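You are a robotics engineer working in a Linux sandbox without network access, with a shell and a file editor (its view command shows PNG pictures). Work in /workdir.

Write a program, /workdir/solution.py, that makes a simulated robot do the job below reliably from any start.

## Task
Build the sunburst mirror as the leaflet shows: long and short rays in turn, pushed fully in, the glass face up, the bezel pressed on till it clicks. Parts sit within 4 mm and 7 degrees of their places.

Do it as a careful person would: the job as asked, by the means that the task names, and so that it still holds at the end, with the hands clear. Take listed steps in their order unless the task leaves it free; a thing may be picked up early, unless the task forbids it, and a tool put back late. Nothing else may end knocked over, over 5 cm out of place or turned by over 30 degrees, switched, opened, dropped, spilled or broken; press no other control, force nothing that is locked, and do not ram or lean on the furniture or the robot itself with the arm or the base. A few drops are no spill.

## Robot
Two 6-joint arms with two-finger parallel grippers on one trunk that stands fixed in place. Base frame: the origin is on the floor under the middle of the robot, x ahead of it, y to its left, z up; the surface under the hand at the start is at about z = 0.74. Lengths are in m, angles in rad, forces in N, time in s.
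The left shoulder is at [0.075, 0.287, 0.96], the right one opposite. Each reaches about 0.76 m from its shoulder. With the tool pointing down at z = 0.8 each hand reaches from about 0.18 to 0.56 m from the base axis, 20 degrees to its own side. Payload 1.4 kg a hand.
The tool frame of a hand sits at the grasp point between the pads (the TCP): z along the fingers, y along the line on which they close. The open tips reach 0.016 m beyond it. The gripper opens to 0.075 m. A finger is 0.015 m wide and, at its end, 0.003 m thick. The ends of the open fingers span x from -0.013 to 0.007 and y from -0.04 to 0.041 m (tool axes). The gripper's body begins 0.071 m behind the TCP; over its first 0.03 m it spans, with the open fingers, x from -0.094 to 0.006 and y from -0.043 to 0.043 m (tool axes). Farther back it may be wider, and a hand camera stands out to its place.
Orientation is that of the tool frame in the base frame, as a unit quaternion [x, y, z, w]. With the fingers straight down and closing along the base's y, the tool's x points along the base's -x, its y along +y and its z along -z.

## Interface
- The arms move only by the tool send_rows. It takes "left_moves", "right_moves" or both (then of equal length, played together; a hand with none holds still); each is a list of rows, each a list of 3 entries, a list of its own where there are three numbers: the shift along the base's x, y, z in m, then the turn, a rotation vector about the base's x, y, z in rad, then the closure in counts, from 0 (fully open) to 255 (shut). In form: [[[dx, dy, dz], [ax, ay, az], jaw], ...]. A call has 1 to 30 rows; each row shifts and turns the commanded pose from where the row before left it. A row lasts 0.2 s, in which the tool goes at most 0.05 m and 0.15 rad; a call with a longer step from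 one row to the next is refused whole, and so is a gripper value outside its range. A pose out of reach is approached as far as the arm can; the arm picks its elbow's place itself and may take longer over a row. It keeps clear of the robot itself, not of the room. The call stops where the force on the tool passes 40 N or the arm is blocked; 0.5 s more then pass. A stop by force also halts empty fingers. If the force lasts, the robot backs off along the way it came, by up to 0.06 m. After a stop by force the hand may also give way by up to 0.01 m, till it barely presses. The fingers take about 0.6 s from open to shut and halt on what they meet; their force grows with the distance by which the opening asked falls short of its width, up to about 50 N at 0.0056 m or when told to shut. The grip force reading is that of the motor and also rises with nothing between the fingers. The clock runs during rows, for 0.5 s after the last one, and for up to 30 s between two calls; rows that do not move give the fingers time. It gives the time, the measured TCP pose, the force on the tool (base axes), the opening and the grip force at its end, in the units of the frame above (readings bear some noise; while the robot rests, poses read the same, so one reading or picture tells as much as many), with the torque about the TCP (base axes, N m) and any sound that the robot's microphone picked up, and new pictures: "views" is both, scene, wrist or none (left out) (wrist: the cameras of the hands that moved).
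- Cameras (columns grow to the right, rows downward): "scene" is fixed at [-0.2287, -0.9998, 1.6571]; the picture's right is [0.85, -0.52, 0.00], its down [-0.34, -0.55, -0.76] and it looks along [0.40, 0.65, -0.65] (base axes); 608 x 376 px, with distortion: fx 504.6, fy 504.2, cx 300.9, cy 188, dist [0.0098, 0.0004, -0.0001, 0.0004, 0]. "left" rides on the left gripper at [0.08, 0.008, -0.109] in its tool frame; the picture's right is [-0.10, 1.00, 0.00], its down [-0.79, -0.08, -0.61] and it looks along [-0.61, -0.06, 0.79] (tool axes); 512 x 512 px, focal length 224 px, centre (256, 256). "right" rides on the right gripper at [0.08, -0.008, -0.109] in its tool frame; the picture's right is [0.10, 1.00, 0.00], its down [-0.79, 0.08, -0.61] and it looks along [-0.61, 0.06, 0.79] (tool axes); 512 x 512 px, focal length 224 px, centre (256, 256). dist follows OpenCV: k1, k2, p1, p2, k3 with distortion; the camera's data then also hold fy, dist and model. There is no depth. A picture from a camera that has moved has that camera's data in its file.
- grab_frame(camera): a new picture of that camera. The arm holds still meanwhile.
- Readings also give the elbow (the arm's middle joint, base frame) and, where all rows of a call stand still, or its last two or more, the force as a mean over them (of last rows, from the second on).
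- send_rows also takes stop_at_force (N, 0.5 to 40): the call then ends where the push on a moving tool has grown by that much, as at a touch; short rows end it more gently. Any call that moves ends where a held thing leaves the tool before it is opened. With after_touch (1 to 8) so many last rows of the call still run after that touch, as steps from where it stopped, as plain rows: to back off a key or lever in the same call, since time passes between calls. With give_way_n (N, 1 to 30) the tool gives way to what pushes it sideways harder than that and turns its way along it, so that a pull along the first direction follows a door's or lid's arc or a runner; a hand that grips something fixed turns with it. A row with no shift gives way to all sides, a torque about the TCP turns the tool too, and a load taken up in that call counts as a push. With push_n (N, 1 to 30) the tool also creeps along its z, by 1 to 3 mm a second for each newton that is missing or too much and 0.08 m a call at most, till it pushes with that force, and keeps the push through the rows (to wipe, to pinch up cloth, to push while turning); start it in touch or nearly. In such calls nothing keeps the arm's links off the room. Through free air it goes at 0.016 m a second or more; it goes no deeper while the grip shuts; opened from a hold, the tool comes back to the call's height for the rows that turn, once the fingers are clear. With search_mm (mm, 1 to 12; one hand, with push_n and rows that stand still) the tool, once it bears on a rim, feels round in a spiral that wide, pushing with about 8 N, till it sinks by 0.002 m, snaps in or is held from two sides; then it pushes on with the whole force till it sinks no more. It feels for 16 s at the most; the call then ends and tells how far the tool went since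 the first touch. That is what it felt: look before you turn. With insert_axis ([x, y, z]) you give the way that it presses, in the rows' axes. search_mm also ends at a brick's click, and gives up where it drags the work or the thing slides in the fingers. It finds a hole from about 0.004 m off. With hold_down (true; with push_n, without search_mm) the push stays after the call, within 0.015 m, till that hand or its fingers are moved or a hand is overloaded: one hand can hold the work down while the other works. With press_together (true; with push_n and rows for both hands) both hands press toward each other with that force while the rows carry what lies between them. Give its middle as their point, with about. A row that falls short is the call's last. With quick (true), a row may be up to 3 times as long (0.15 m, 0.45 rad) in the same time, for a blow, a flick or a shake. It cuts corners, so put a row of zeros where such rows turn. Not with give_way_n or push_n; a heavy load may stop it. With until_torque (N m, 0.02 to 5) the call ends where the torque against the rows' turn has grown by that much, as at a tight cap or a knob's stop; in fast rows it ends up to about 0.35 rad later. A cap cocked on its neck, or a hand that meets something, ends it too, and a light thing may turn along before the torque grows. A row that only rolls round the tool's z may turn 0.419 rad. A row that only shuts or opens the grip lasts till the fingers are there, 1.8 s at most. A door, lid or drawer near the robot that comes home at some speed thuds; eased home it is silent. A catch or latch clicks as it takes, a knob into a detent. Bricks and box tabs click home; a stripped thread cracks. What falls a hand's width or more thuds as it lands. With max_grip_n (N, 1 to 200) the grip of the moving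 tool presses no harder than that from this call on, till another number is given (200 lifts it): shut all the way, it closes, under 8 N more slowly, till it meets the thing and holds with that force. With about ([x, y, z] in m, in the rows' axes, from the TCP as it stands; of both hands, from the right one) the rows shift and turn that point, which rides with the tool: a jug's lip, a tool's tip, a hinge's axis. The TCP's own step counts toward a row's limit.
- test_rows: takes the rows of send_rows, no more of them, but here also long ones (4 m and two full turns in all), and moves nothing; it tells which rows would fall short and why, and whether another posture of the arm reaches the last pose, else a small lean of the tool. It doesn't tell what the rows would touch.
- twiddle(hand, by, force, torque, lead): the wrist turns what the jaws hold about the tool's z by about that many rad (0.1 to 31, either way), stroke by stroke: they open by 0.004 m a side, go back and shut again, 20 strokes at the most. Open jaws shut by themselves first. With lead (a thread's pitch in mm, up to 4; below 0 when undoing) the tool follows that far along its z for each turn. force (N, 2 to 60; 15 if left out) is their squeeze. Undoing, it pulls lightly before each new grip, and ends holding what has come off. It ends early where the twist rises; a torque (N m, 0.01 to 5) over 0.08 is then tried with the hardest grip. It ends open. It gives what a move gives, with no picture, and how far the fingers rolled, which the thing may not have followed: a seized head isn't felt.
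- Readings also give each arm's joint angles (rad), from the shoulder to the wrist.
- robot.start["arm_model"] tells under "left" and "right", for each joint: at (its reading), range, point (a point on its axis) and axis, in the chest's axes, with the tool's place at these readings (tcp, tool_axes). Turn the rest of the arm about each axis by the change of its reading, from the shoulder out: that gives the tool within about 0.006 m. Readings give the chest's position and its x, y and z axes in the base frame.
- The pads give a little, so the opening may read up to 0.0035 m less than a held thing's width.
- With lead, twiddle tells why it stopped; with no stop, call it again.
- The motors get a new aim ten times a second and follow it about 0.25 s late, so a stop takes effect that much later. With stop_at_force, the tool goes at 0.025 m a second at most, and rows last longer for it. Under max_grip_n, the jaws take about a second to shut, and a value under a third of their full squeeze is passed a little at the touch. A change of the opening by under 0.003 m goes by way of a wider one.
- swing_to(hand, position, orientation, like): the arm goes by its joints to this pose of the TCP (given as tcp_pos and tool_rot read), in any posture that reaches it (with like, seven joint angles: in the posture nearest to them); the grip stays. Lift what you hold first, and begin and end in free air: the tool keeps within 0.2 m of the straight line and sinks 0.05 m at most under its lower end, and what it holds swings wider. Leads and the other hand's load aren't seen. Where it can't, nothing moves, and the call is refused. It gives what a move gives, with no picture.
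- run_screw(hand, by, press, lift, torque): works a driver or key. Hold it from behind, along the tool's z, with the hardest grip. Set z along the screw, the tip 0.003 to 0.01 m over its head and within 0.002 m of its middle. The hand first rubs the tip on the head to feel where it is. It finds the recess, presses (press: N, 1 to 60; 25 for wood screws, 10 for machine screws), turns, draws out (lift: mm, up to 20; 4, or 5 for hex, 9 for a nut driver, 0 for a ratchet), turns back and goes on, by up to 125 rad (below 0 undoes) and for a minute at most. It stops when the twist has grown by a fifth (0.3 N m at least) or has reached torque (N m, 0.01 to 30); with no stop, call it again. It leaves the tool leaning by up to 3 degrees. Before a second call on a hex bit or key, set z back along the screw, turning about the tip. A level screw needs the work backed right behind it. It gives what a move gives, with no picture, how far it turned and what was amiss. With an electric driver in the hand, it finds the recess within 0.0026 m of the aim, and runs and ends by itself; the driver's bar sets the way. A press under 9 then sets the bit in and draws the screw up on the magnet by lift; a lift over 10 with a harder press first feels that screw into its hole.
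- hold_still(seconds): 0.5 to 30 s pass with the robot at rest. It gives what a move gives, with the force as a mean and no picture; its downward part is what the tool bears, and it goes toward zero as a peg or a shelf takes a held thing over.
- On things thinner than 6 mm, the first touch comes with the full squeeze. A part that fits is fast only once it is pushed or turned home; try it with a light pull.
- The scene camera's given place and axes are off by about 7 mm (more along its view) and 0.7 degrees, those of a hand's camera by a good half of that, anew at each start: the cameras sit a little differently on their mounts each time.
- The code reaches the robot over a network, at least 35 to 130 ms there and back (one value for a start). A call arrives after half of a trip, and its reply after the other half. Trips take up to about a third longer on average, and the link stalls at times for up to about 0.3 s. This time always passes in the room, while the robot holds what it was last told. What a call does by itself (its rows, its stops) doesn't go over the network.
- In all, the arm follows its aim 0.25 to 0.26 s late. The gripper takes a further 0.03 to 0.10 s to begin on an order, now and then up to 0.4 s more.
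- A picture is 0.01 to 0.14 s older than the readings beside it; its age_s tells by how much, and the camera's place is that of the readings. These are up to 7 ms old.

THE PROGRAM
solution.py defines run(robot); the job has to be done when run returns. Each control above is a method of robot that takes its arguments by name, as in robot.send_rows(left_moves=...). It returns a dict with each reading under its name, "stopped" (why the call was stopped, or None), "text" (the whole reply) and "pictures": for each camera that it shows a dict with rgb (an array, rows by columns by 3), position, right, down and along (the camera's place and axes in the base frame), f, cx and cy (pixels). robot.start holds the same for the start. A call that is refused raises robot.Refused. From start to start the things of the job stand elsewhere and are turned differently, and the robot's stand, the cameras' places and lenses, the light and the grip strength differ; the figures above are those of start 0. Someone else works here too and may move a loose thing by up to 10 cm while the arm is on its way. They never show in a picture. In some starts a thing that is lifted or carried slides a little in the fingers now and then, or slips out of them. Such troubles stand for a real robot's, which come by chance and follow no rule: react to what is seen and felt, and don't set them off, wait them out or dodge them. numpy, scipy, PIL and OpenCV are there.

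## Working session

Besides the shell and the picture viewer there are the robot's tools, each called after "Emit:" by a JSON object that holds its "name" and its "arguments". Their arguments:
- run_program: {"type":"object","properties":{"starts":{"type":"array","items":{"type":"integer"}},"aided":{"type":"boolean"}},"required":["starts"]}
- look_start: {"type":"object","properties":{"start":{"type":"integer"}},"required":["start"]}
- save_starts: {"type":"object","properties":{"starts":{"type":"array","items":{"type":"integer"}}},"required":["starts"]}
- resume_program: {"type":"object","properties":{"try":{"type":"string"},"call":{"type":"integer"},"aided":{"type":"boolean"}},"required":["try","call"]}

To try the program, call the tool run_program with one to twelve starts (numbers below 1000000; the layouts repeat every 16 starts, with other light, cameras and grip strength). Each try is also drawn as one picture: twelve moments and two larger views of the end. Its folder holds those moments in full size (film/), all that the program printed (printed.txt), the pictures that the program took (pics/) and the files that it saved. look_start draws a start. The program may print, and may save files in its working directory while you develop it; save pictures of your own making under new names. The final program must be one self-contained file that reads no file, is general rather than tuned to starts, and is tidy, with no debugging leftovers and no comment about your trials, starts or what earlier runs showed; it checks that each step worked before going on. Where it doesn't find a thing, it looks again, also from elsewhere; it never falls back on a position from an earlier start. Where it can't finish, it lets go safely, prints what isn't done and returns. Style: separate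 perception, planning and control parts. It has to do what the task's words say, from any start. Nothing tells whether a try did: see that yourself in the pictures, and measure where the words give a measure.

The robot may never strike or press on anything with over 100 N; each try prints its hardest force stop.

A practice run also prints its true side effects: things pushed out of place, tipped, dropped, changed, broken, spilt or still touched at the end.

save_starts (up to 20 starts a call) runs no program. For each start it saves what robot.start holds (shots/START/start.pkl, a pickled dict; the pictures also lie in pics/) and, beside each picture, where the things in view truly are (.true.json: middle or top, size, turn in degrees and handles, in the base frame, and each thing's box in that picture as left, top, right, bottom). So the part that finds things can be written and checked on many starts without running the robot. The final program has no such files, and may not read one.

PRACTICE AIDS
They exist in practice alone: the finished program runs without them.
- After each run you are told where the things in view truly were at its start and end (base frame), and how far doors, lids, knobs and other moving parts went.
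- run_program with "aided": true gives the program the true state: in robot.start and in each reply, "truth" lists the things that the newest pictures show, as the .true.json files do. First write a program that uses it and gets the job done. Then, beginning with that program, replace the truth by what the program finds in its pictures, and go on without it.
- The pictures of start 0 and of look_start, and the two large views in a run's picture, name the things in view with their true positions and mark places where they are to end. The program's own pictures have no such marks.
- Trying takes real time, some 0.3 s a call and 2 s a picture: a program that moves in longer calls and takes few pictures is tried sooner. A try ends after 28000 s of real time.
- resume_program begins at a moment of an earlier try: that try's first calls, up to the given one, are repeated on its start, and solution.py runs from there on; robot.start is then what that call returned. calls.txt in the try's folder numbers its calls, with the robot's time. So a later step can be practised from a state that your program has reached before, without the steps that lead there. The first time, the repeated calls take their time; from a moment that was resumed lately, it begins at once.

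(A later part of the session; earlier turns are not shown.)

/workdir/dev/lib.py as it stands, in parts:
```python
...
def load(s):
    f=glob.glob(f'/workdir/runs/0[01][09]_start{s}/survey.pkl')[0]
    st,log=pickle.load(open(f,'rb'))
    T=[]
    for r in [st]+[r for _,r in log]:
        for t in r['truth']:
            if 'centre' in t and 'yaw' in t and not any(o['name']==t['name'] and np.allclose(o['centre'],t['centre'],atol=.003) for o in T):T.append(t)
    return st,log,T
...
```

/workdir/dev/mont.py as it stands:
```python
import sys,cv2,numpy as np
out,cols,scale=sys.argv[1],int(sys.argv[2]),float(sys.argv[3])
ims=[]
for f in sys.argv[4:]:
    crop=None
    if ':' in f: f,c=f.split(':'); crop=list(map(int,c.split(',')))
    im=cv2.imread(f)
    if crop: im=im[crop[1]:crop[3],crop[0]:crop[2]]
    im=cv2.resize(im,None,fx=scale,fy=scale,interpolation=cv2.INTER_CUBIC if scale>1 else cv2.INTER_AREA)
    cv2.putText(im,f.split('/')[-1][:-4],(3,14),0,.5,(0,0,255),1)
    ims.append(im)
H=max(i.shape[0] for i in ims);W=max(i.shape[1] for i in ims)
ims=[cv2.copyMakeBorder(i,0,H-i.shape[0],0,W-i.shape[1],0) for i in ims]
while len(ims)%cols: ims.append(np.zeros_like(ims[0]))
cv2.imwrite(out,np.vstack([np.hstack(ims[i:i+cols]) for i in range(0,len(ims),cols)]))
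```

View /workdir/dev/m.jpg

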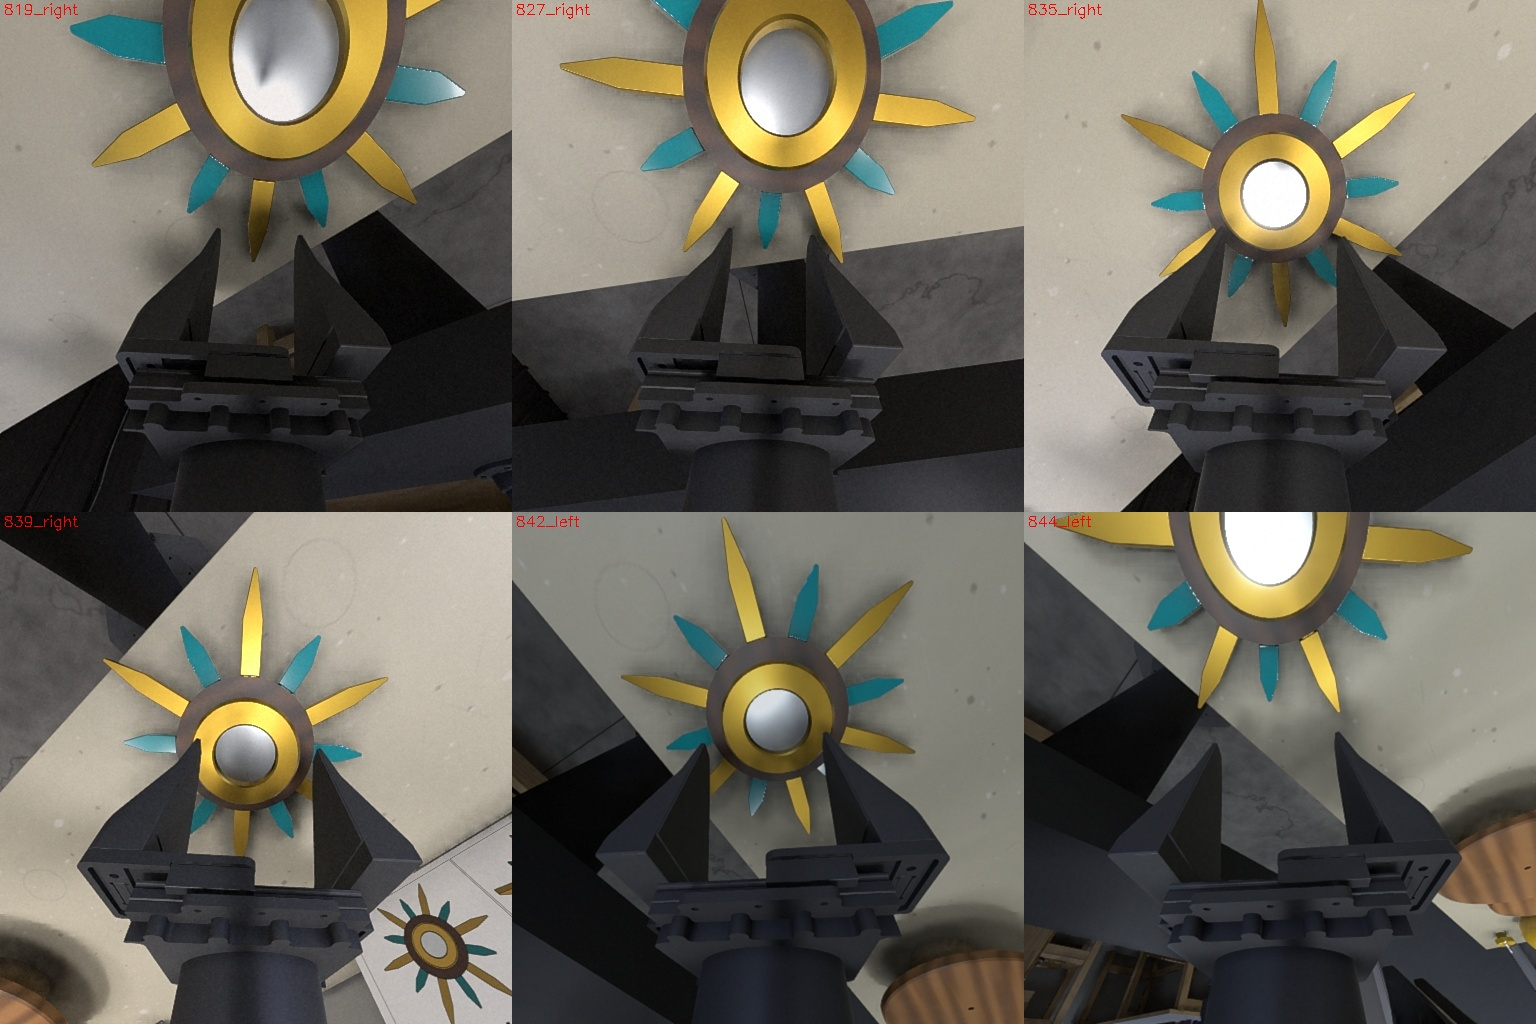

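View /workdir/runs/050_start188/film.png

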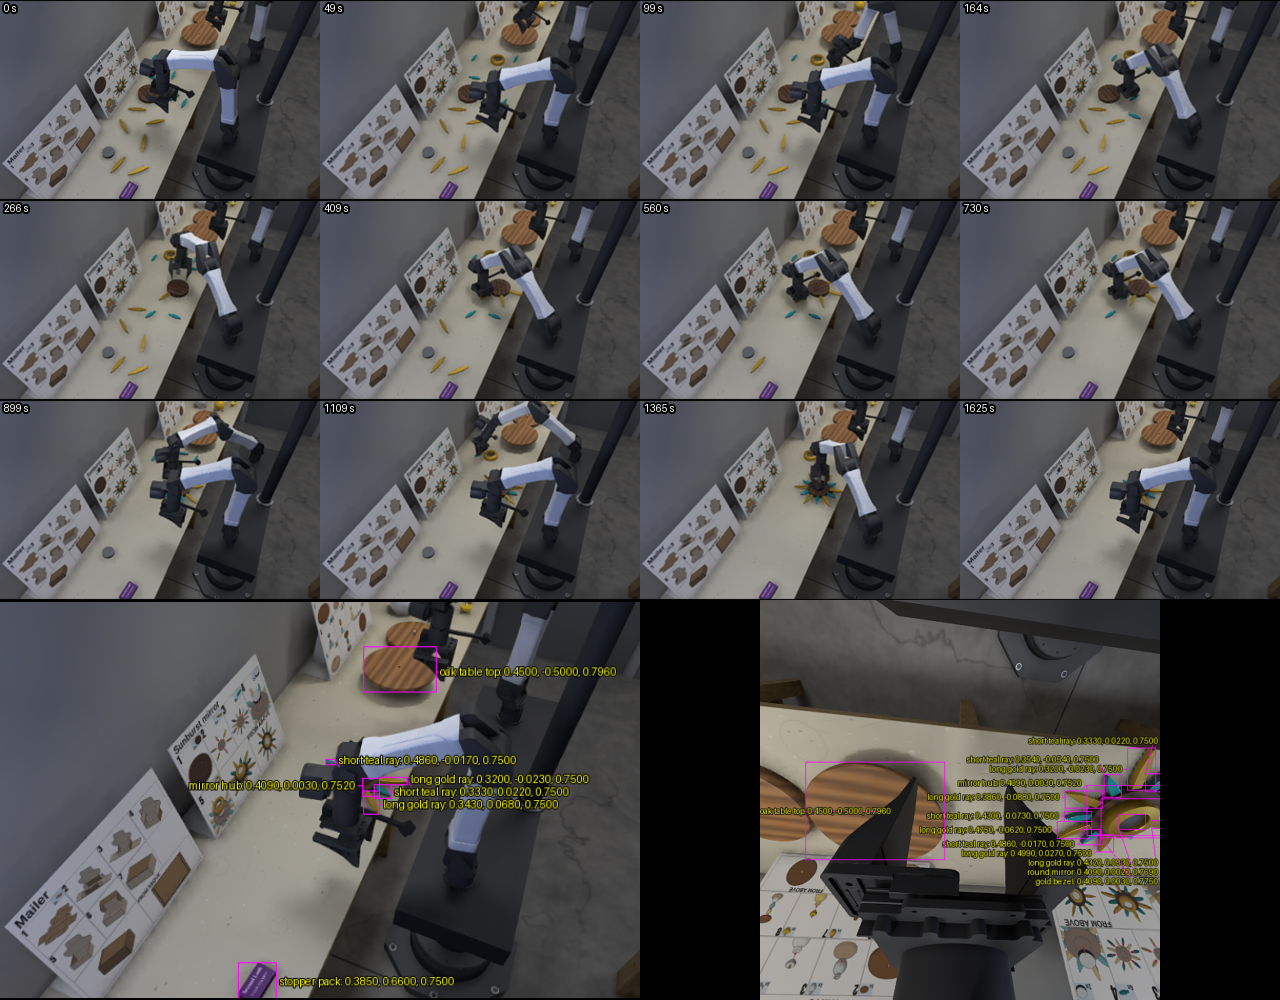

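View /workdir/runs/050_start197/film.png

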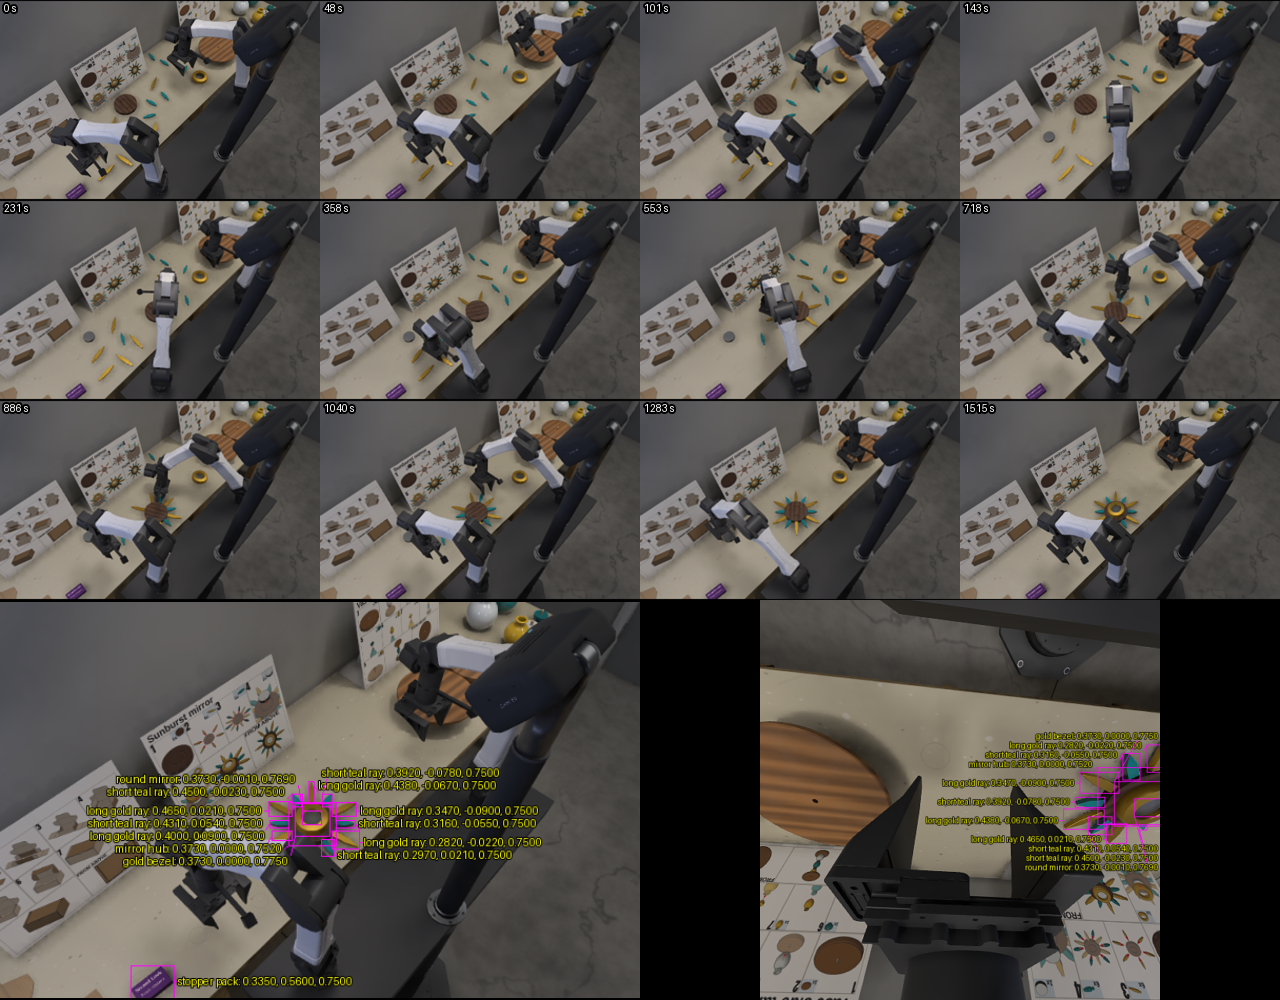

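```bash
cd /workdir; sed -n 240,262p runs/050_start197/calls.txt | tr '\n' ';'; echo; ls runs/050_start197/pics | grep png | sort -n | awk -F_ '$1>245 && $1<300' | tr '\n' ' '; python3 - <<'EOF'
import json,glob,os
for f in sorted(glob.glob('runs/050_start197/pics/*.json'),key=lambda f:int(os.path.basename(f).split('_')[0])):
    n=int(os.path.basename(f).split('_')[0])
    if 245<n<300:
        j=json.load(open(f)); print(n,[round(v,3) for v in j['position']],[round(v,2) for v in j['along']])
EOF
F=$(ls runs/050_start197/pics | grep png | sort -n | awk -F_ '$1>252 && $1<296' | sed 's#^#runs/050_start197/pics/#'); python3 dev/mont.py dev/m.jpg 4 0.75 $F
```

```text
240 479.7 s send_rows;241 483.7 s send_rows;242 484.4 s send_rows;243 486.5 s send_rows;244 488.7 s send_rows;245 489.8 s send_rows;246 494.0 s send_rows;247 495.1 s send_rows;248 497.1 s send_rows;249 497.8 s send_rows;250 502.2 s send_rows;251 502.9 s send_rows;252 505.0 s send_rows;253 506.9 s send_rows;254 507.7 s swing_to;255 509.8 s send_rows;256 511.6 s send_rows;257 512.3 s send_rows;258 519.2 s send_rows;259 521.1 s send_rows;260 521.9 s send_rows;261 524.0 s send_rows;262 526.1 s send_rows;
250_left.png 252_left.png 260_left.png 265_left.png 267_left.png 271_left.png 274_left.png 277_left.png 279_left.png 281_left.png 285_left.png 293_left.png 295_left.png 250 [0.346, 0.071, 0.917] [0.14, -0.64, -0.75]
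252 [0.392, 0.469, 0.923] [0.12, -0.61, -0.78]
260 [0.375, 0.022, 0.918] [0.33, 0.5, -0.8]
265 [0.381, 0.023, 0.87] [0.34, 0.5, -0.8]
267 [0.376, 0.016, 0.872] [0.35, 0.51, -0.79]
271 [0.377, 0.018, 0.876] [0.34, 0.48, -0.81]
274 [0.377, 0.018, 0.875] [0.34, 0.49, -0.8]
277 [0.373, 0.013, 0.877] [0.35, 0.48, -0.81]
279 [0.37, 0.008, 0.881] [0.34, 0.45, -0.83]
281 [0.363, -0.009, 0.876] [0.34, 0.51, -0.79]
285 [0.284, 0.005, 0.941] [0.6, -0.2, -0.78]
293 [0.347, 0.072, 0.917] [0.15, -0.64, -0.75]
295 [0.308, 0.476, 0.936] [0.01, -0.45, -0.89]
```

View /workdir/dev/m.jpg

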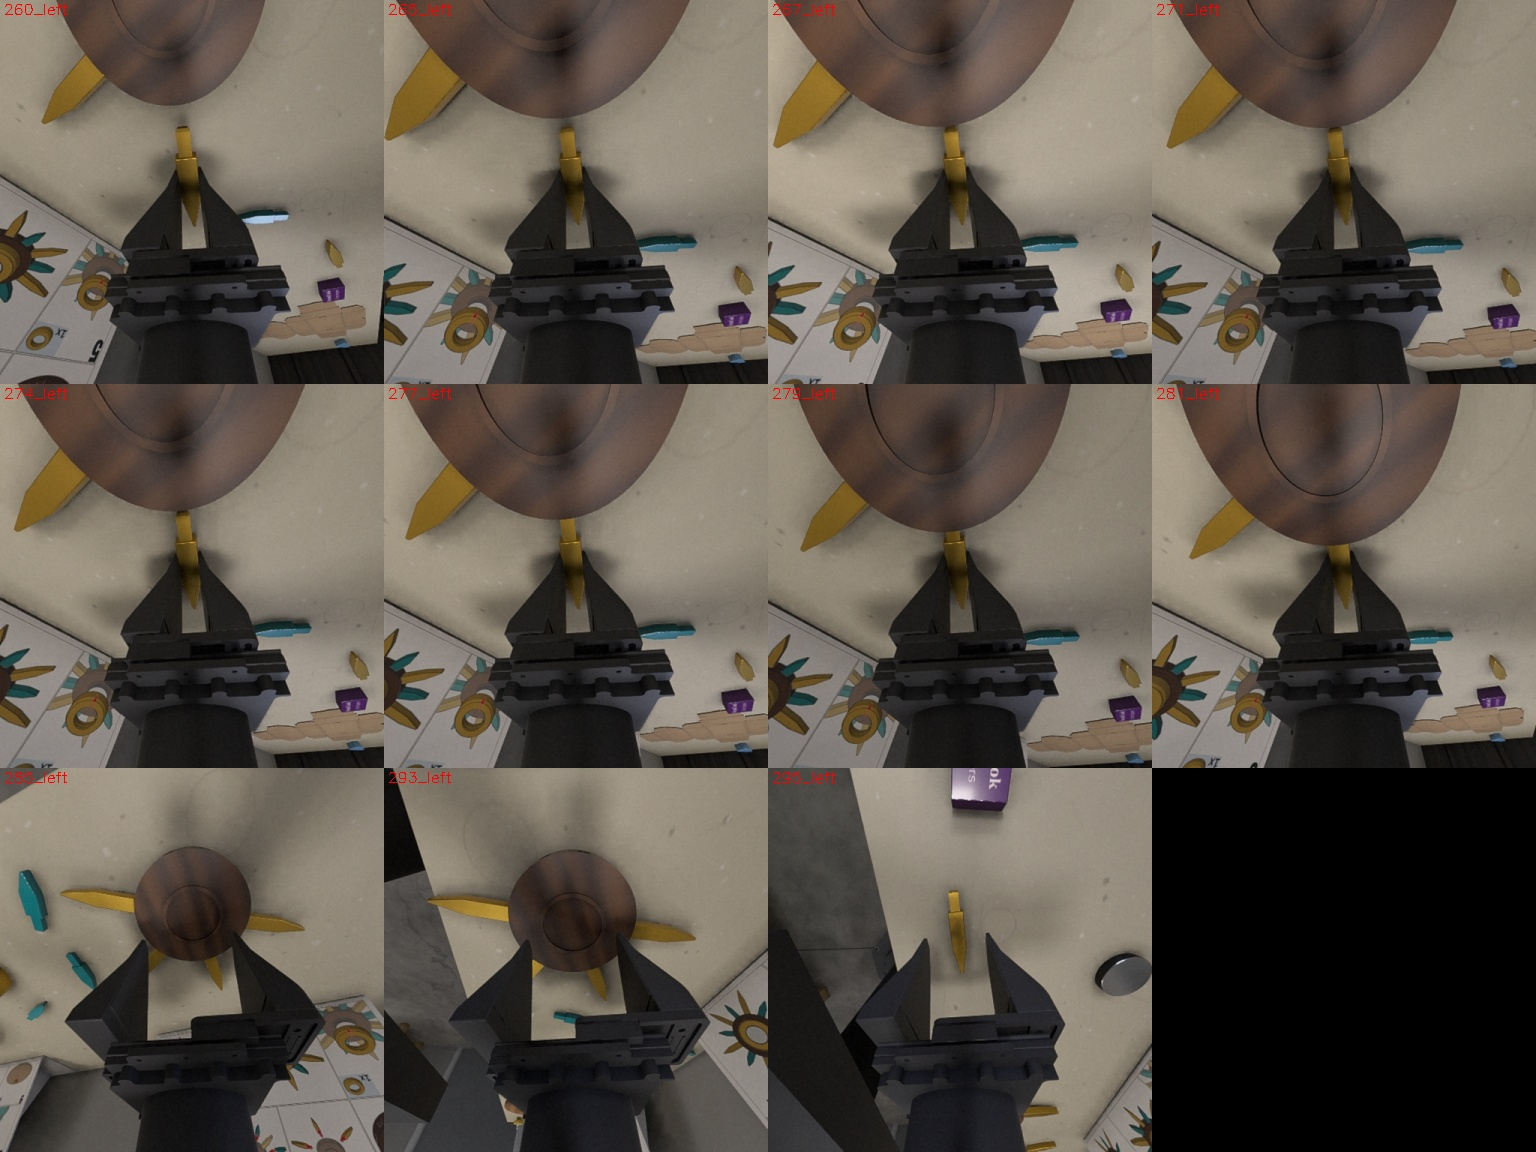

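```bash
cd /workdir; python3 - <<'EOF'
import json,glob,os,numpy as np
d='runs/050_start197/'
t=[float(l.split()[1]) for l in open(d+'calls.txt')]
dt=np.diff([0]+t)
calls=[i+1 for i,x in enumerate(dt) if x<1.0]
pics=sorted(int(os.path.basename(f).split('_')[0]) for f in glob.glob(d+'pics/*.png'))
print(len(t),pics[-1])
print([c for c in calls if 200<c<300]); print([p for p in pics if 200<p<330])
print(open(sorted(glob.glob(d+'pics/250*.json'))[0]).read()[:600])
print([(i+1,round(x,1)) for i,x in enumerate(dt) if 225<i<275])
EOF
```

```text
731 795
[202, 209, 211, 218, 223, 225, 229, 232, 234, 236, 238, 242, 249, 251, 254, 257, 260, 267, 274, 278, 280, 282, 284, 286, 288, 293]
[207, 209, 216, 222, 227, 229, 231, 233, 236, 238, 242, 250, 252, 260, 265, 267, 271, 274, 277, 279, 281, 285, 293, 295, 301, 305, 312, 320, 324, 326, 328]
{"position": [0.3461, 0.071, 0.917], "right": [0.9744, 0.2244, -0.0096], "down": [0.1751, -0.7322, 0.6582], "along": [0.1407, -0.6431, -0.7528], "f": 224.5, "cx": 256.0, "cy": 256.0, "age_s": 0.034}
[(227, np.float64(1.6)), (228, np.float64(1.5)), (229, np.float64(0.8)), (230, np.float64(1.7)), (231, np.float64(1.5)), (232, np.float64(0.8)), (233, np.float64(4.5)), (234, np.float64(0.8)), (235, np.float64(4.1)), (236, np.float64(0.8)), (237, np.float64(2.3)), (238, np.float64(0.7)), (239, np.float64(1.3)), (240, np.float64(2.3)), (241, np.float64(4.0)), (242, np.float64(0.7)), (243, np.float64(2.1)), (244, np.float64(2.2)), (245, np.float64(1.1)), (246, np.float64(4.2)), (247, np.float64(1.1)), (248, np.float64(2.0)), (249, np.float64(0.7)), (250, np.float64(4.4)), (251, np.float64(0.7)), (252, np.float64(2.1)), (253, np.float64(1.9)), (254, np.float64(0.8)), (255, np.float64(2.1)), (256, np.float64(1.8)), (257, np.float64(0.7)), (258, np.float64(6.9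)), (259, np.float64(1.9)), (260, np.float64(0.8)), (261, np.float64(2.1)), (262, np.float64(2.1)), (263, np.float64(1.2)), (264, np.float64(2.1)), (265, np.float64(6.6)), (266, np.float64(1.5)), (267, np.float64(0.8)), (268, np.float64(2.0)), (269, np.float64(2.5)), (270, np.float64(1.2)), (271, np.float64(2.1)), (272, np.float64(6.6)), (273, np.float64(2.7)), (274, np.float64(0.8)), (275, np.float64(1.9))]
```

```bash
cd /workdir; d=runs/050_start197/pics; python3 dev/mont.py dev/m.jpg 4 0.8 $d/295_left.png $d/301_left.png $d/305_left.png $d/312_left.png $d/320_left.png $d/324_left.png $d/326_left.png $d/328_left.png; for n in 295 301 305 312 320; do cat $d/${n}_left.json; echo; done; sed -n 1,140p src/p2_planning.py
```

```text
{"position": [0.308, 0.4765, 0.9356], "right": [0.9999, 0.0011, 0.0162], "down": [-0.0062, -0.8948, 0.4463], "along": [0.0149, -0.4464, -0.8947], "f": 224.5, "cx": 256.0, "cy": 256.0, "age_s": 0.044}
{"position": [0.3119, 0.4475, 0.9852], "right": [0.9997, -0.0062, 0.0243], "down": [-0.0162, -0.8978, 0.4401], "along": [0.0191, -0.4403, -0.8977], "f": 224.5, "cx": 256.0, "cy": 256.0, "age_s": 0.022}
{"position": [0.3099, 0.344, 0.9172], "right": [-0.9998, -0.0096, -0.0205], "down": [-0.0202, 0.7854, 0.6187], "along": [0.0101, 0.6189, -0.7854], "f": 224.5, "cx": 256.0, "cy": 256.0, "age_s": 0.043}
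{"position": [0.4572, 0.1561, 0.916], "right": [0.8502, -0.5247, 0.0426], "down": [-0.4314, -0.6481, 0.6275], "along": [-0.3017, -0.5519, -0.7774], "f": 224.5, "cx": 256.0, "cy": 256.0, "age_s": 0.029}
{"position": [0.3803, 0.0249, 0.925], "right": [-0.8602, 0.5089, -0.0336], "down": [0.3885, 0.6965, 0.6034], "along": [0.3305, 0.5059, -0.7967], "f": 224.5, "cx": 256.0, "cy": 256.0, "age_s": 0.022}


# ======================================================================================
# Planning
# ======================================================================================

HOVER = 0.055  # height of the fingertips between two places
PLATE_SIZE, PLATE_DROP = np.array([0.32, 0.84, 0.064]), 0.14  # of the plate that bears the arms, below the chest
FOOT_RADIUS = 0.045  # of an arm, where it stands on that plate
FEED_ANGLE = np.radians(62)  # from here, on its own side, an arm feeds a ray by its first joint alone

OPENING = {"long": 0.03, "short": 0.03, "hub": FULL_OPENING, "mirror": FULL_OPENING, "bezel": 0.044}
GRIP_WIDTH = {"long": 0.016, "short": 0.016, "hub": 0.064, "mirror": 0.0565, "bezel": 0.021}
RAY_GRIP = pose((0.018, 0, -0.004))
SLANTS = (0, 0.35, -0.35, 0.7, -0.7)  # a loose ray that is gripped aslant swings round between the fingers

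# Stances of the left hand: x, y, height, yaw and forward lean in degrees.
REST = (0.27, 0.36, 0.17, 0, 0)
SURVEY = [(0.28, 0.14, 0.18, -15, 0), (0.39, 0.10, 0.17, -25, 20), (0.38, 0.16, 0.15, -95, 5),
          (0.39, 0.38, 0.17, 10, 20), (0.37, 0.36, 0.16, 85, 5), REST]
SEARCH = [(0.31, 0.44, 0.14, 55, 0), (0.41, 0.44, 0.13, 40, 10), (0.42, 0.26, 0.12, -5, 20),
          (0.41, 0.10, 0.12, -45, 10), (0.32, 0.08, 0.14, -75, 0), (0.29, 0.26, 0.14, -60, 0), (0.3, 0.26, 0.14, 70, 0)]


def stance(sign, x, y, height, yaw, lean):
    return level_pose((x, sign * y), height, sign * np.radians(yaw)) @ pose(turn=(0, -np.radians(lean), 0))


def backed_off(hand, distance):
    return hand @ pose((0, 0, distance))


def poised(hand):
    """The pose from which a hand looks at the place that it is about to reach: above it, unless the plate is."""
    upward = hand[2, :3] * (hand[0, 3] > PLATE_SIZE[0] / 2 + 0.06, 0, 1)
    return hand @ pose(HOVER * upward / length(upward))


def shortfall(value, wanted, scale):
    """A cost that grows as a value falls below what is wanted."""
    return (np.maximum(wanted - value, 0) / scale) ** 2


def resemblance(hands, others):
    """How much each of these hand poses is like the others."""
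    scale = np.repeat((0.04, 0.35), 3)
    return sum(np.exp(-np.sum((twist_between(other, hands) / scale) ** 2, axis=-1)) for other in others)


def _grasps(kind):
    """The ways to hold a part, as hand poses in its frame, and how much each is to be avoided."""
    turns = [pose(turn=(0, 0, angle)) for angle in np.arange(24) * np.pi / 12]
    if kind in BLADE:
        upright = [(pose((shift, 0, 0)) @ RAY_GRIP @ turns[half], 20 * abs(shift) + half / 40)
                   for shift in (0, -0.009, 0.007, 0.02) for half in (0, 12) if shift < 0.3 * BLADE[kind]]
    elif kind == "bezel":
        wall = (BEZEL_RADIUS + BEZEL_BORE) / 2
        upright = [(turn @ pose((-0.004, sign * wall, 0.016)), 0) for turn in turns for sign in (1, -1)]
    else:
        upright = [(raised(turn, HUB_TOP - 0.005 if kind == "hub" else 0.005), 0) for turn in turns]
    leans = product(np.radians([0, 12, -12, 24, -24, -35]), np.radians([0, 10, -10, 20, -20] if kind in BLADE else [0]))
    hands, costs = [], []
    for (hand, cost), (pitch, roll) in product(upright, leans):
        if np.hypot(pitch, roll) < np.radians(40):
            # Only the lower corner of a leaning fingertip meets the hub's low collar.
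            ahead = -np.clip(0.015 * pitch, -0.005, 0.005) * (kind == "hub")
            hands.append(hand @ pose((ahead, 0, 0.002 * abs(pitch) + 0.004 * abs(roll)), (roll, 0, 0)) @ pose(turn=(0, pitch, 0)))
            costs.append(cost + abs(pitch) * (1 if kind in BLADE else 4) + 3 * abs(roll) + 8 * roll ** 2)
    return np.array(hands), np.array(costs)


GRASPS = {kind: _grasps(kind) for kind in SOLIDS}


def slanted(grasps, slant):
    """Grasps turned about the upright through their fingertips."""
    turned = pose(turn=(0, 0, slant)) @ grasps
    turned[..., :3, 3] = grasps[..., :3, 3]
    return turned


def slant_of(kind, grasp):
    return wrap(np.arctan2(-grasp[0, 1], grasp[1, 1]), np.pi) * (kind in BLADE)


def opening_for(kind, slant):
    return OPENING[kind] + 0.03 * abs(slant)


BODY_POINTS = np.array([*product((-0.006, 0.044, 0.094), (-0.064, 0, 0.064), (0.08, 0.12)),  # the gripper's body
                        *product((-0.1, -0.06), (-0.03, 0.03), (0.108, 0.16))])  # the camera
WRIST_POINTS = np.array([*product([0.15], (-0.03, 0.03), (0.15, 0.22)),  # the motor that juts out ahead
                         *product([0.095], (-0.04, 0.04), [0.3])])


def hand_points(opening):
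    """Points on the fingers, the gripper's body and the camera."""
    points = list(BODY_POINTS)
    for z in (0, 0.008, 0.016, 0.028, 0.045, 0.062):
        near, far, thickness = (np.interp(z, FINGER[:, 0], column) for column in FINGER[:, 1:].T)
        points += product((near, (near + far) / 2, far), np.outer((1, -1), (opening / 2, opening / 2 + thickness)).flat, [z])
    return np.array(points)


def distance_to(discs, points):
    """The distance from each point to the nearest of the posts that stand on these discs."""
    least = np.ones(points.shape[:-1])
    for x, y, top, radius in discs:
        aside = np.hypot(points[..., 0] - x, points[..., 1] - y) - radius
        least = np.minimum(least, aside if points.shape[-1] == 2 else np.maximum(aside, points[..., 2] - top))
    return least


def straight_path(chain, start, hand, speed, pivot=WRIST_IN_HAND, corners=np.zeros((1, 3))):
    """Joint goals, one per row, that take the hand to a pose. Seen from above, the pivot goes
    straight; seen from the side, so does the lowest of the corners. Both ride on the hand."""
    end, room = chain.solve(hand)
    if room < -0.04:
        raise Failure(f"an arm cannot reach {hand[:3, 3].round(3).tolist()}")
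    distance = max(length(hand[:3, 3] - chain.forward(start)[:3, 3]), 0.2 * np.abs(end - start)[3:].max())
    blend = np.linspace(start, end, int(distance / (speed * ROW_SECONDS)) + 2)
    hands = chain.forward(blend)
    places = np.c_[transform(hands, [pivot])[:, 0, :2], transform(hands, corners)[..., 2].min(axis=1)]
    hands[:, :3, 3] += np.linspace(places[0], places[-1], len(places)) - places
    path, room = chain.solve(hands)
    return np.where(room[:, None] > -0.08, path, blend)[1:]


def motion_of(jacobian, hand, held):
    """How a frame that rides on the hand shifts and turns with each joint."""
    lever = (hand @ held - hand)[:3, 3]
    return np.r_[jacobian[:3] + np.cross(jacobian[3:].T, lever).T, jacobian[3:]]


def trimming_step(motion, miss, scatter):
    """The small joint step that best makes up for a miss. Every joint that moves adds its
    scatter, so as few as will do are used."""
    best, least = np.zeros(6), miss @ miss
    for moving in np.array(list(product((0, 1), repeat=6)))[1:]:
        step = np.linalg.lstsq(motion * moving, miss, rcond=None)[0] * moving
```

View /workdir/dev/m.jpg

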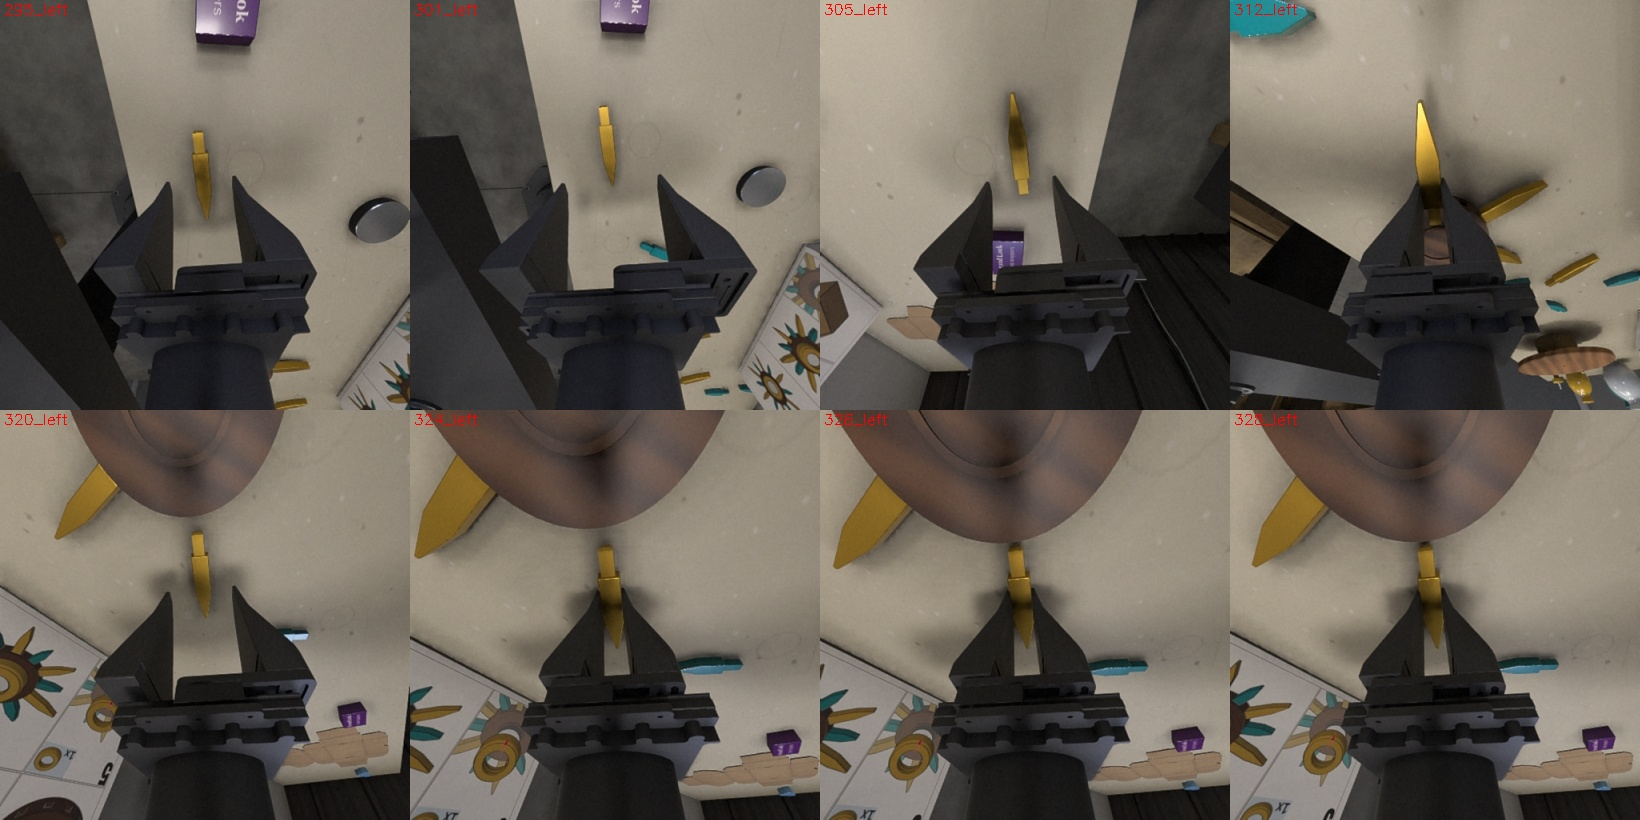

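```bash
cd /workdir; cp solution.py dev/solution_049.py; cat > solution.py <<'EOF'
def run(robot):
    print(robot.start["text"][:1500])
    r = robot.send_rows(left_moves=[[[0,0,0],[0,0,0],153]], views="both")
    print(r["text"][:600])
EOF
```

```text
(no output)
```

Emit:
{"name": "resume_program", "arguments": {"try": "050_start197", "call": 253}}

```text
start 197: the program ran to its end; ended at 508 s after 1 calls; force stops 1, the hardest at 40 N; side effects: none; picture: runs/051_start197/film.png
truly, at the start (base frame, m): mirror hub middle [0.53, 0.081, 0.752], turned -1.0 degrees; long gold ray middle [0.31, 0.406, 0.746], turned -86.0 degrees; short teal ray middle [0.435, -0.029, 0.746], turned -171.0 degrees; long gold ray middle [0.295, 0.305, 0.746], turned 10.0 degrees; short teal ray middle [0.381, 0.041, 0.746], turned -119.0 degrees; long gold ray middle [0.48, 0.212, 0.746], turned -51.0 degrees; short teal ray middle [0.59, -0.305, 0.746], turned -179.0 degrees; long gold ray middle [0.41, 0.374, 0.746], turned -78.0 degrees; short teal ray middle [0.413, -0.115, 0.746], turned -9.0 degrees; long gold ray middle [0.52, -0.138, 0.746], turned -64.0 degrees; short teal ray middle [0.458, -0.351, 0.746], turned 112.0 degrees; long gold ray middle [0.301, 0.082, 0.746], turned -52.0 degrees; short teal ray middle [0.682, -0.286, 0.746], turned 165.0 degrees; round mirror middle [0.519, 0.345, 0.747], turned -86.0 degrees; gold bezel middle [0.353, -0.362, 0.752], turned -153.0 degrees; stopper pack middle [0.335, 0.56, 0.75], turned -95.0 degrees
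truly, at the end (base frame, m): mirror hub middle [0.37, -0.01, 0.752], turned 122.0 degrees; long gold ray middle [0.31, 0.406, 0.746], turned -86.0 degrees; short teal ray middle [0.301, -0.179, 0.746], turned 145.0 degrees; long gold ray middle [0.419, -0.089, 0.75], turned -59.0 degrees; long gold ray middle [0.327, -0.092, 0.75], turned -118.0 degrees; short teal ray middle [0.59, -0.305, 0.746], turned -179.0 degrees; long gold ray middle [0.463, -0.006, 0.75], turned 2.0 degrees; short teal ray middle [0.405, -0.2, 0.746], turned -10.0 degrees; long gold ray middle [0.506, -0.218, 0.746], turned 27.0 degrees; short teal ray middle [0.458, -0.351, 0.746], turned 112.0 degrees; long gold ray middle [0.277, -0.013, 0.75], turned -178.0 degrees; short teal ray middle [0.682, -0.286, 0.746], turned 165.0 degrees; round mirror middle [0.519, 0.345, 0.747], turned -86.0 degrees; gold bezel middle [0.353, -0.362, 0.752], turned -153.0 degrees; stopper pack middle [0.335, 0.56, 0.75], turned -95.0 degrees; brown mailer right inner wall middle [0.38, 0.681, 0.741], turned to -0.0 degrees (shut 90.0, open 0.0)
truly, parts that move: brown mailer right inner wall turns from 90 (shut) to 0 (open) degrees: -0 at the start, -0 to -0 on the way, -0 at the end
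time_s: 506.9
left_tcp_pos: [0.3098, 0.4152, 0.7569]
left_tool_rot: [0.669, 0.736, 0.081, -0.065]
left_contact_force: [-0.2, -1.4, 3.3]
left_mean force: [0.14, -2.8, 8.5]
left_torque: [-0.08, 0.06, 0.05]
left_grip_width: 0.0301
left_finger_force: 0.1
left_joint angles: [-0.15, 0.408, 0.0, 2.445, 0.246, 1.775, -1.628]
left_elbow: [0.1831, 0.319, 1.2019]
right_tcp_pos: [0.2726, -0.3585, 0.9301]
right_tool_rot: [0.003, 1.0, 0.006, 0.006]
right_contact_force: [-0.7, 0.1, -0.4]
right_mean force: [-0.52, 0.69, -0.27]
right_torque: [0.01, -0.01, 0.01]
right_grip_width: 0.0279
right_finger_force: 0.1
right_joint angles: [-0.234, -0.021, 0.0, 2.042, 1.11, 1.557, -0.229]
right_elbow: [0.0741, -0.303, 1.224]
left joints allow a turn about the tool's z of: [0.349, -3.84]
chest position: [-0.0002, -0.0001, 0.96]
chest axes: [[1.0, 0.0, 0.0001], [0.0, 1.0, 0.0001], [-0.0001, -0.0001, 1.0]]
stops so far: 1, the hardest at 40 N
stopped in row 7 (left hand): the force on the tool passed its limit at 40 N (the readings are from after the stop); the commanded pose is now the measured one
time_s: 507.7
left_tcp_pos: [0.3099, 0.4152, 0.7569]
left_tool_rot: [0.669, 0.736, 0.081, -0.065]
left_contact_force: [0.0, -2.0, 3.1]
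left_mean force: [-0.04, -1.56, 3.44]
left_torque: [-0.04, 0.06, 0.05]
left_grip_width: 0.0301
left_finger_force: 0.7
left_joint angles: [-0.15, 0.407, 0.0, 2.445, 0.246, 1.775, -1.628]
left_elbow: [0.1831, 0.319, 1.2019]
right_tcp_pos: [0.2726, -0.3585, 0.93]
right_tool_rot: [0.003, 1.0, 0.006, 0.006]
right_contact_force: [-0.1, -0.4, -0.5]
right_mean force: [0.02, 0.09, 0.25]
right_torque: [0.0, 0.04, 0.01]
right_grip_width: 0.0279
right_finger_force: 0.2
rig
```

```bash
cd /workdir; cat src/p*.py > solution.py; cmp solution.py dev/solution_049.py && cmp solution.py runs/050_start188/solution.py && echo restored; grep -v "send_rows$" runs/049_*/calls.txt runs/050_*/calls.txt
python3 - <<'EOF'
import re
s=open('dev/m049.py').read()
new='''D={
181:"374 0 -44|351 -90 -105|298 20 166|308 65 136|450 -19 -14|398 92 75|430 56 45|285 -25 -165|319 -57 -133|440 -65 -45|353 77 105|463 26 16|395 -76 -76",
182:"365 0 75|389 91 76|443 -20 -15|433 -66 -45|344 76 105|298 65 136|421 56 46|276 -24 -166|288 20 165|456 25 15|310 -57 -133|341 -91 -106|387 -76 -74",
183:"369 -6 -165|435 -71 -46|447 -26 -15|279 -29 -166|292 14 167|303 60 135|390 -82 -75|459 19 15|313 -62 -135|345 -97 -105|348 70 105|393 86 75|424 50 45",
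184:"371 -1 -46|280 -23 -167|295 20 164|461 22 15|351 75 106|305 65 135|448 -23 -16|345 -91 -106|427 54 44|435 -68 -46|390 -78 -76|395 88 75|314 -56 -137",
201:"327 0 -104|304 -90 -104|273 -57 -133|238 -26 -164|404 -20 -14|351 90 75|251 19 166|260 65 136|305 75 107|417 24 14|349 -76 -74|394 -66 -45|382 57 46",
197:"373 0 134|400 90 72|297 21 164|438 -67 -46|431 54 42|347 -90 -107|392 -78 -77|465 21 12|354 76 105|309 67 134|316 -55 -138|282 -22 -167|450 -23 -17",
198:"364 1 -164|432 -64 -43|442 -18 -14|275 -24 -165|419 59 46|297 65 137|342 77 107|341 -90 -104|287 19 168|453 27 17|309 -57 -133|386 93 76|386 -75 -75",
199:"368 -3 136|345 -93 -104|446 -23 -15|301 62 137|313 -60 -134|391 87 76|390 -80 -74|434 -68 -44|346 74 106|278 -28 -165|292 16 166|457 22 15|423 54 47",
200:"370 -3 135|305 63 135|349 73 106|436 -70 -46|293 17 165|345 -95 -105|447 -24 -15|395 86 74|425 53 47|460 20 14|391 -80 -75|280 -26 -167|314 -60 -134",
187:"356 4 -103|334 -87 -104|432 -15 -14|288 69 137|278 23 166|445 29 15|334 81 105|378 95 75|302 -53 -134|267 -23 -163|378 -72 -74|424 -60 -43|412 62 45",
191:"416 3 -104|348 69 136|339 22 167|439 93 76|361 -54 -134|483 -63 -45|395 80 106|325 -23 -164|471 60 46|506 28 16|494 -17 -14|393 -87 -104|438 -73 -75",
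188:"409 3 75|475 -62 -45|486 -17 -14|386 -88 -103|333 22 167|320 -23 -163|333 22 167|499 27 14|430 -73 -74|343 68 136|333 22 167|432 93 76|354 -54 -133"}
'''
exec(s[:s.index('D={')]+new+s[s.index('for s,t'):])
EOF
F=""; for s in 181 182 183 184 201 197 198 199 200 187 191 188; do F="$F runs/050_start$s/pics/$(ls runs/050_start$s/pics | grep png | grep -v scene | sort -n | tail -2 | head -1)"; done; python3 dev/mont.py dev/end050.jpg 4 0.7 $F
```

```text
restored
runs/049_start171/calls.txt:160 323.4 s swing_to
runs/049_start171/calls.txt:200 398.8 s swing_to
runs/049_start171/calls.txt:242 486.9 s swing_to
runs/049_start171/calls.txt:283 567.9 s swing_to
runs/049_start171/calls.txt:360 722.1 s swing_to
runs/049_start171/calls.txt:395 791.4 s swing_to
runs/049_start171/calls.txt:438 880.2 s swing_to
runs/049_start171/calls.txt:472 945.5 s swing_to
runs/049_start171/calls.txt:513 1037.2 s swing_to
runs/049_start178/calls.txt:116 253.8 s swing_to
runs/049_start178/calls.txt:223 466.4 s swing_to
runs/049_start185/calls.txt:385 789.1 s swing_to
runs/049_start185/calls.txt:417 852.5 s swing_to
runs/049_start185/calls.txt:668 1381.1 s swing_to
runs/050_start197/calls.txt:254 507.7 s swing_to
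runs/050_start200/calls.txt:546 1160.0 s swing_to
runs/050_start201/calls.txt:407 832.2 s swing_to
runs/050_start201/calls.txt:449 912.9 s swing_to
runs/050_start201/calls.txt:488 987.5 s swing_to
runs/050_start201/calls.txt:523 1057.6 s swing_to
runs/050_start201/calls.txt:563 1139.3 s swing_to
181 off max 2.6 gap max 2.4 yaw max 2 sockets 12 parity {np.float64(0.0)} {np.float64(1.0)}
182 off max 2.5 gap max 2.1 yaw max 2 sockets 12 parity {np.float64(0.0)} {np.float64(1.0)}
183 off max 2.5 gap max 2.4 yaw max 2 sockets 12 parity {np.float64(0.0)} {np.float64(1.0)}
184 off max 1.8 gap max 1.6 yaw max 2 sockets 12 parity {np.float64(0.0)} {np.float64(1.0)}
201 off max 1.8 gap max 1.4 yaw max 2 sockets 12 parity {np.float64(0.0)} {np.float64(1.0)}
197 off max 2.5 gap max 1.9 yaw max 2 sockets 12 parity {np.float64(0.0)} {np.float64(1.0)}
198 off max 2.1 gap max 1.9 yaw max 2 sockets 12 parity {np.float64(0.0)} {np.float64(1.0)}
199 off max 2.1 gap max 2.0 yaw max 1 sockets 12 parity {np.float64(0.0)} {np.float64(1.0)}
200 off max 2.7 gap max 2.7 yaw max 2 sockets 12 parity {np.float64(0.0)} {np.float64(1.0)}
187 off max 2.5 gap max 2.1 yaw max 2 sockets 12 parity {np.float64(0.0)} {np.float64(1.0)}
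191 off max 2.1 gap max 2.1 yaw max 1 sockets 12 parity {np.float64(0.0)} {np.float64(1.0)}
188 off max 2.1 gap max 1.2 yaw max 2 sockets 10 parity {np.float64(0.0)} {np.float64(1.0)}
```

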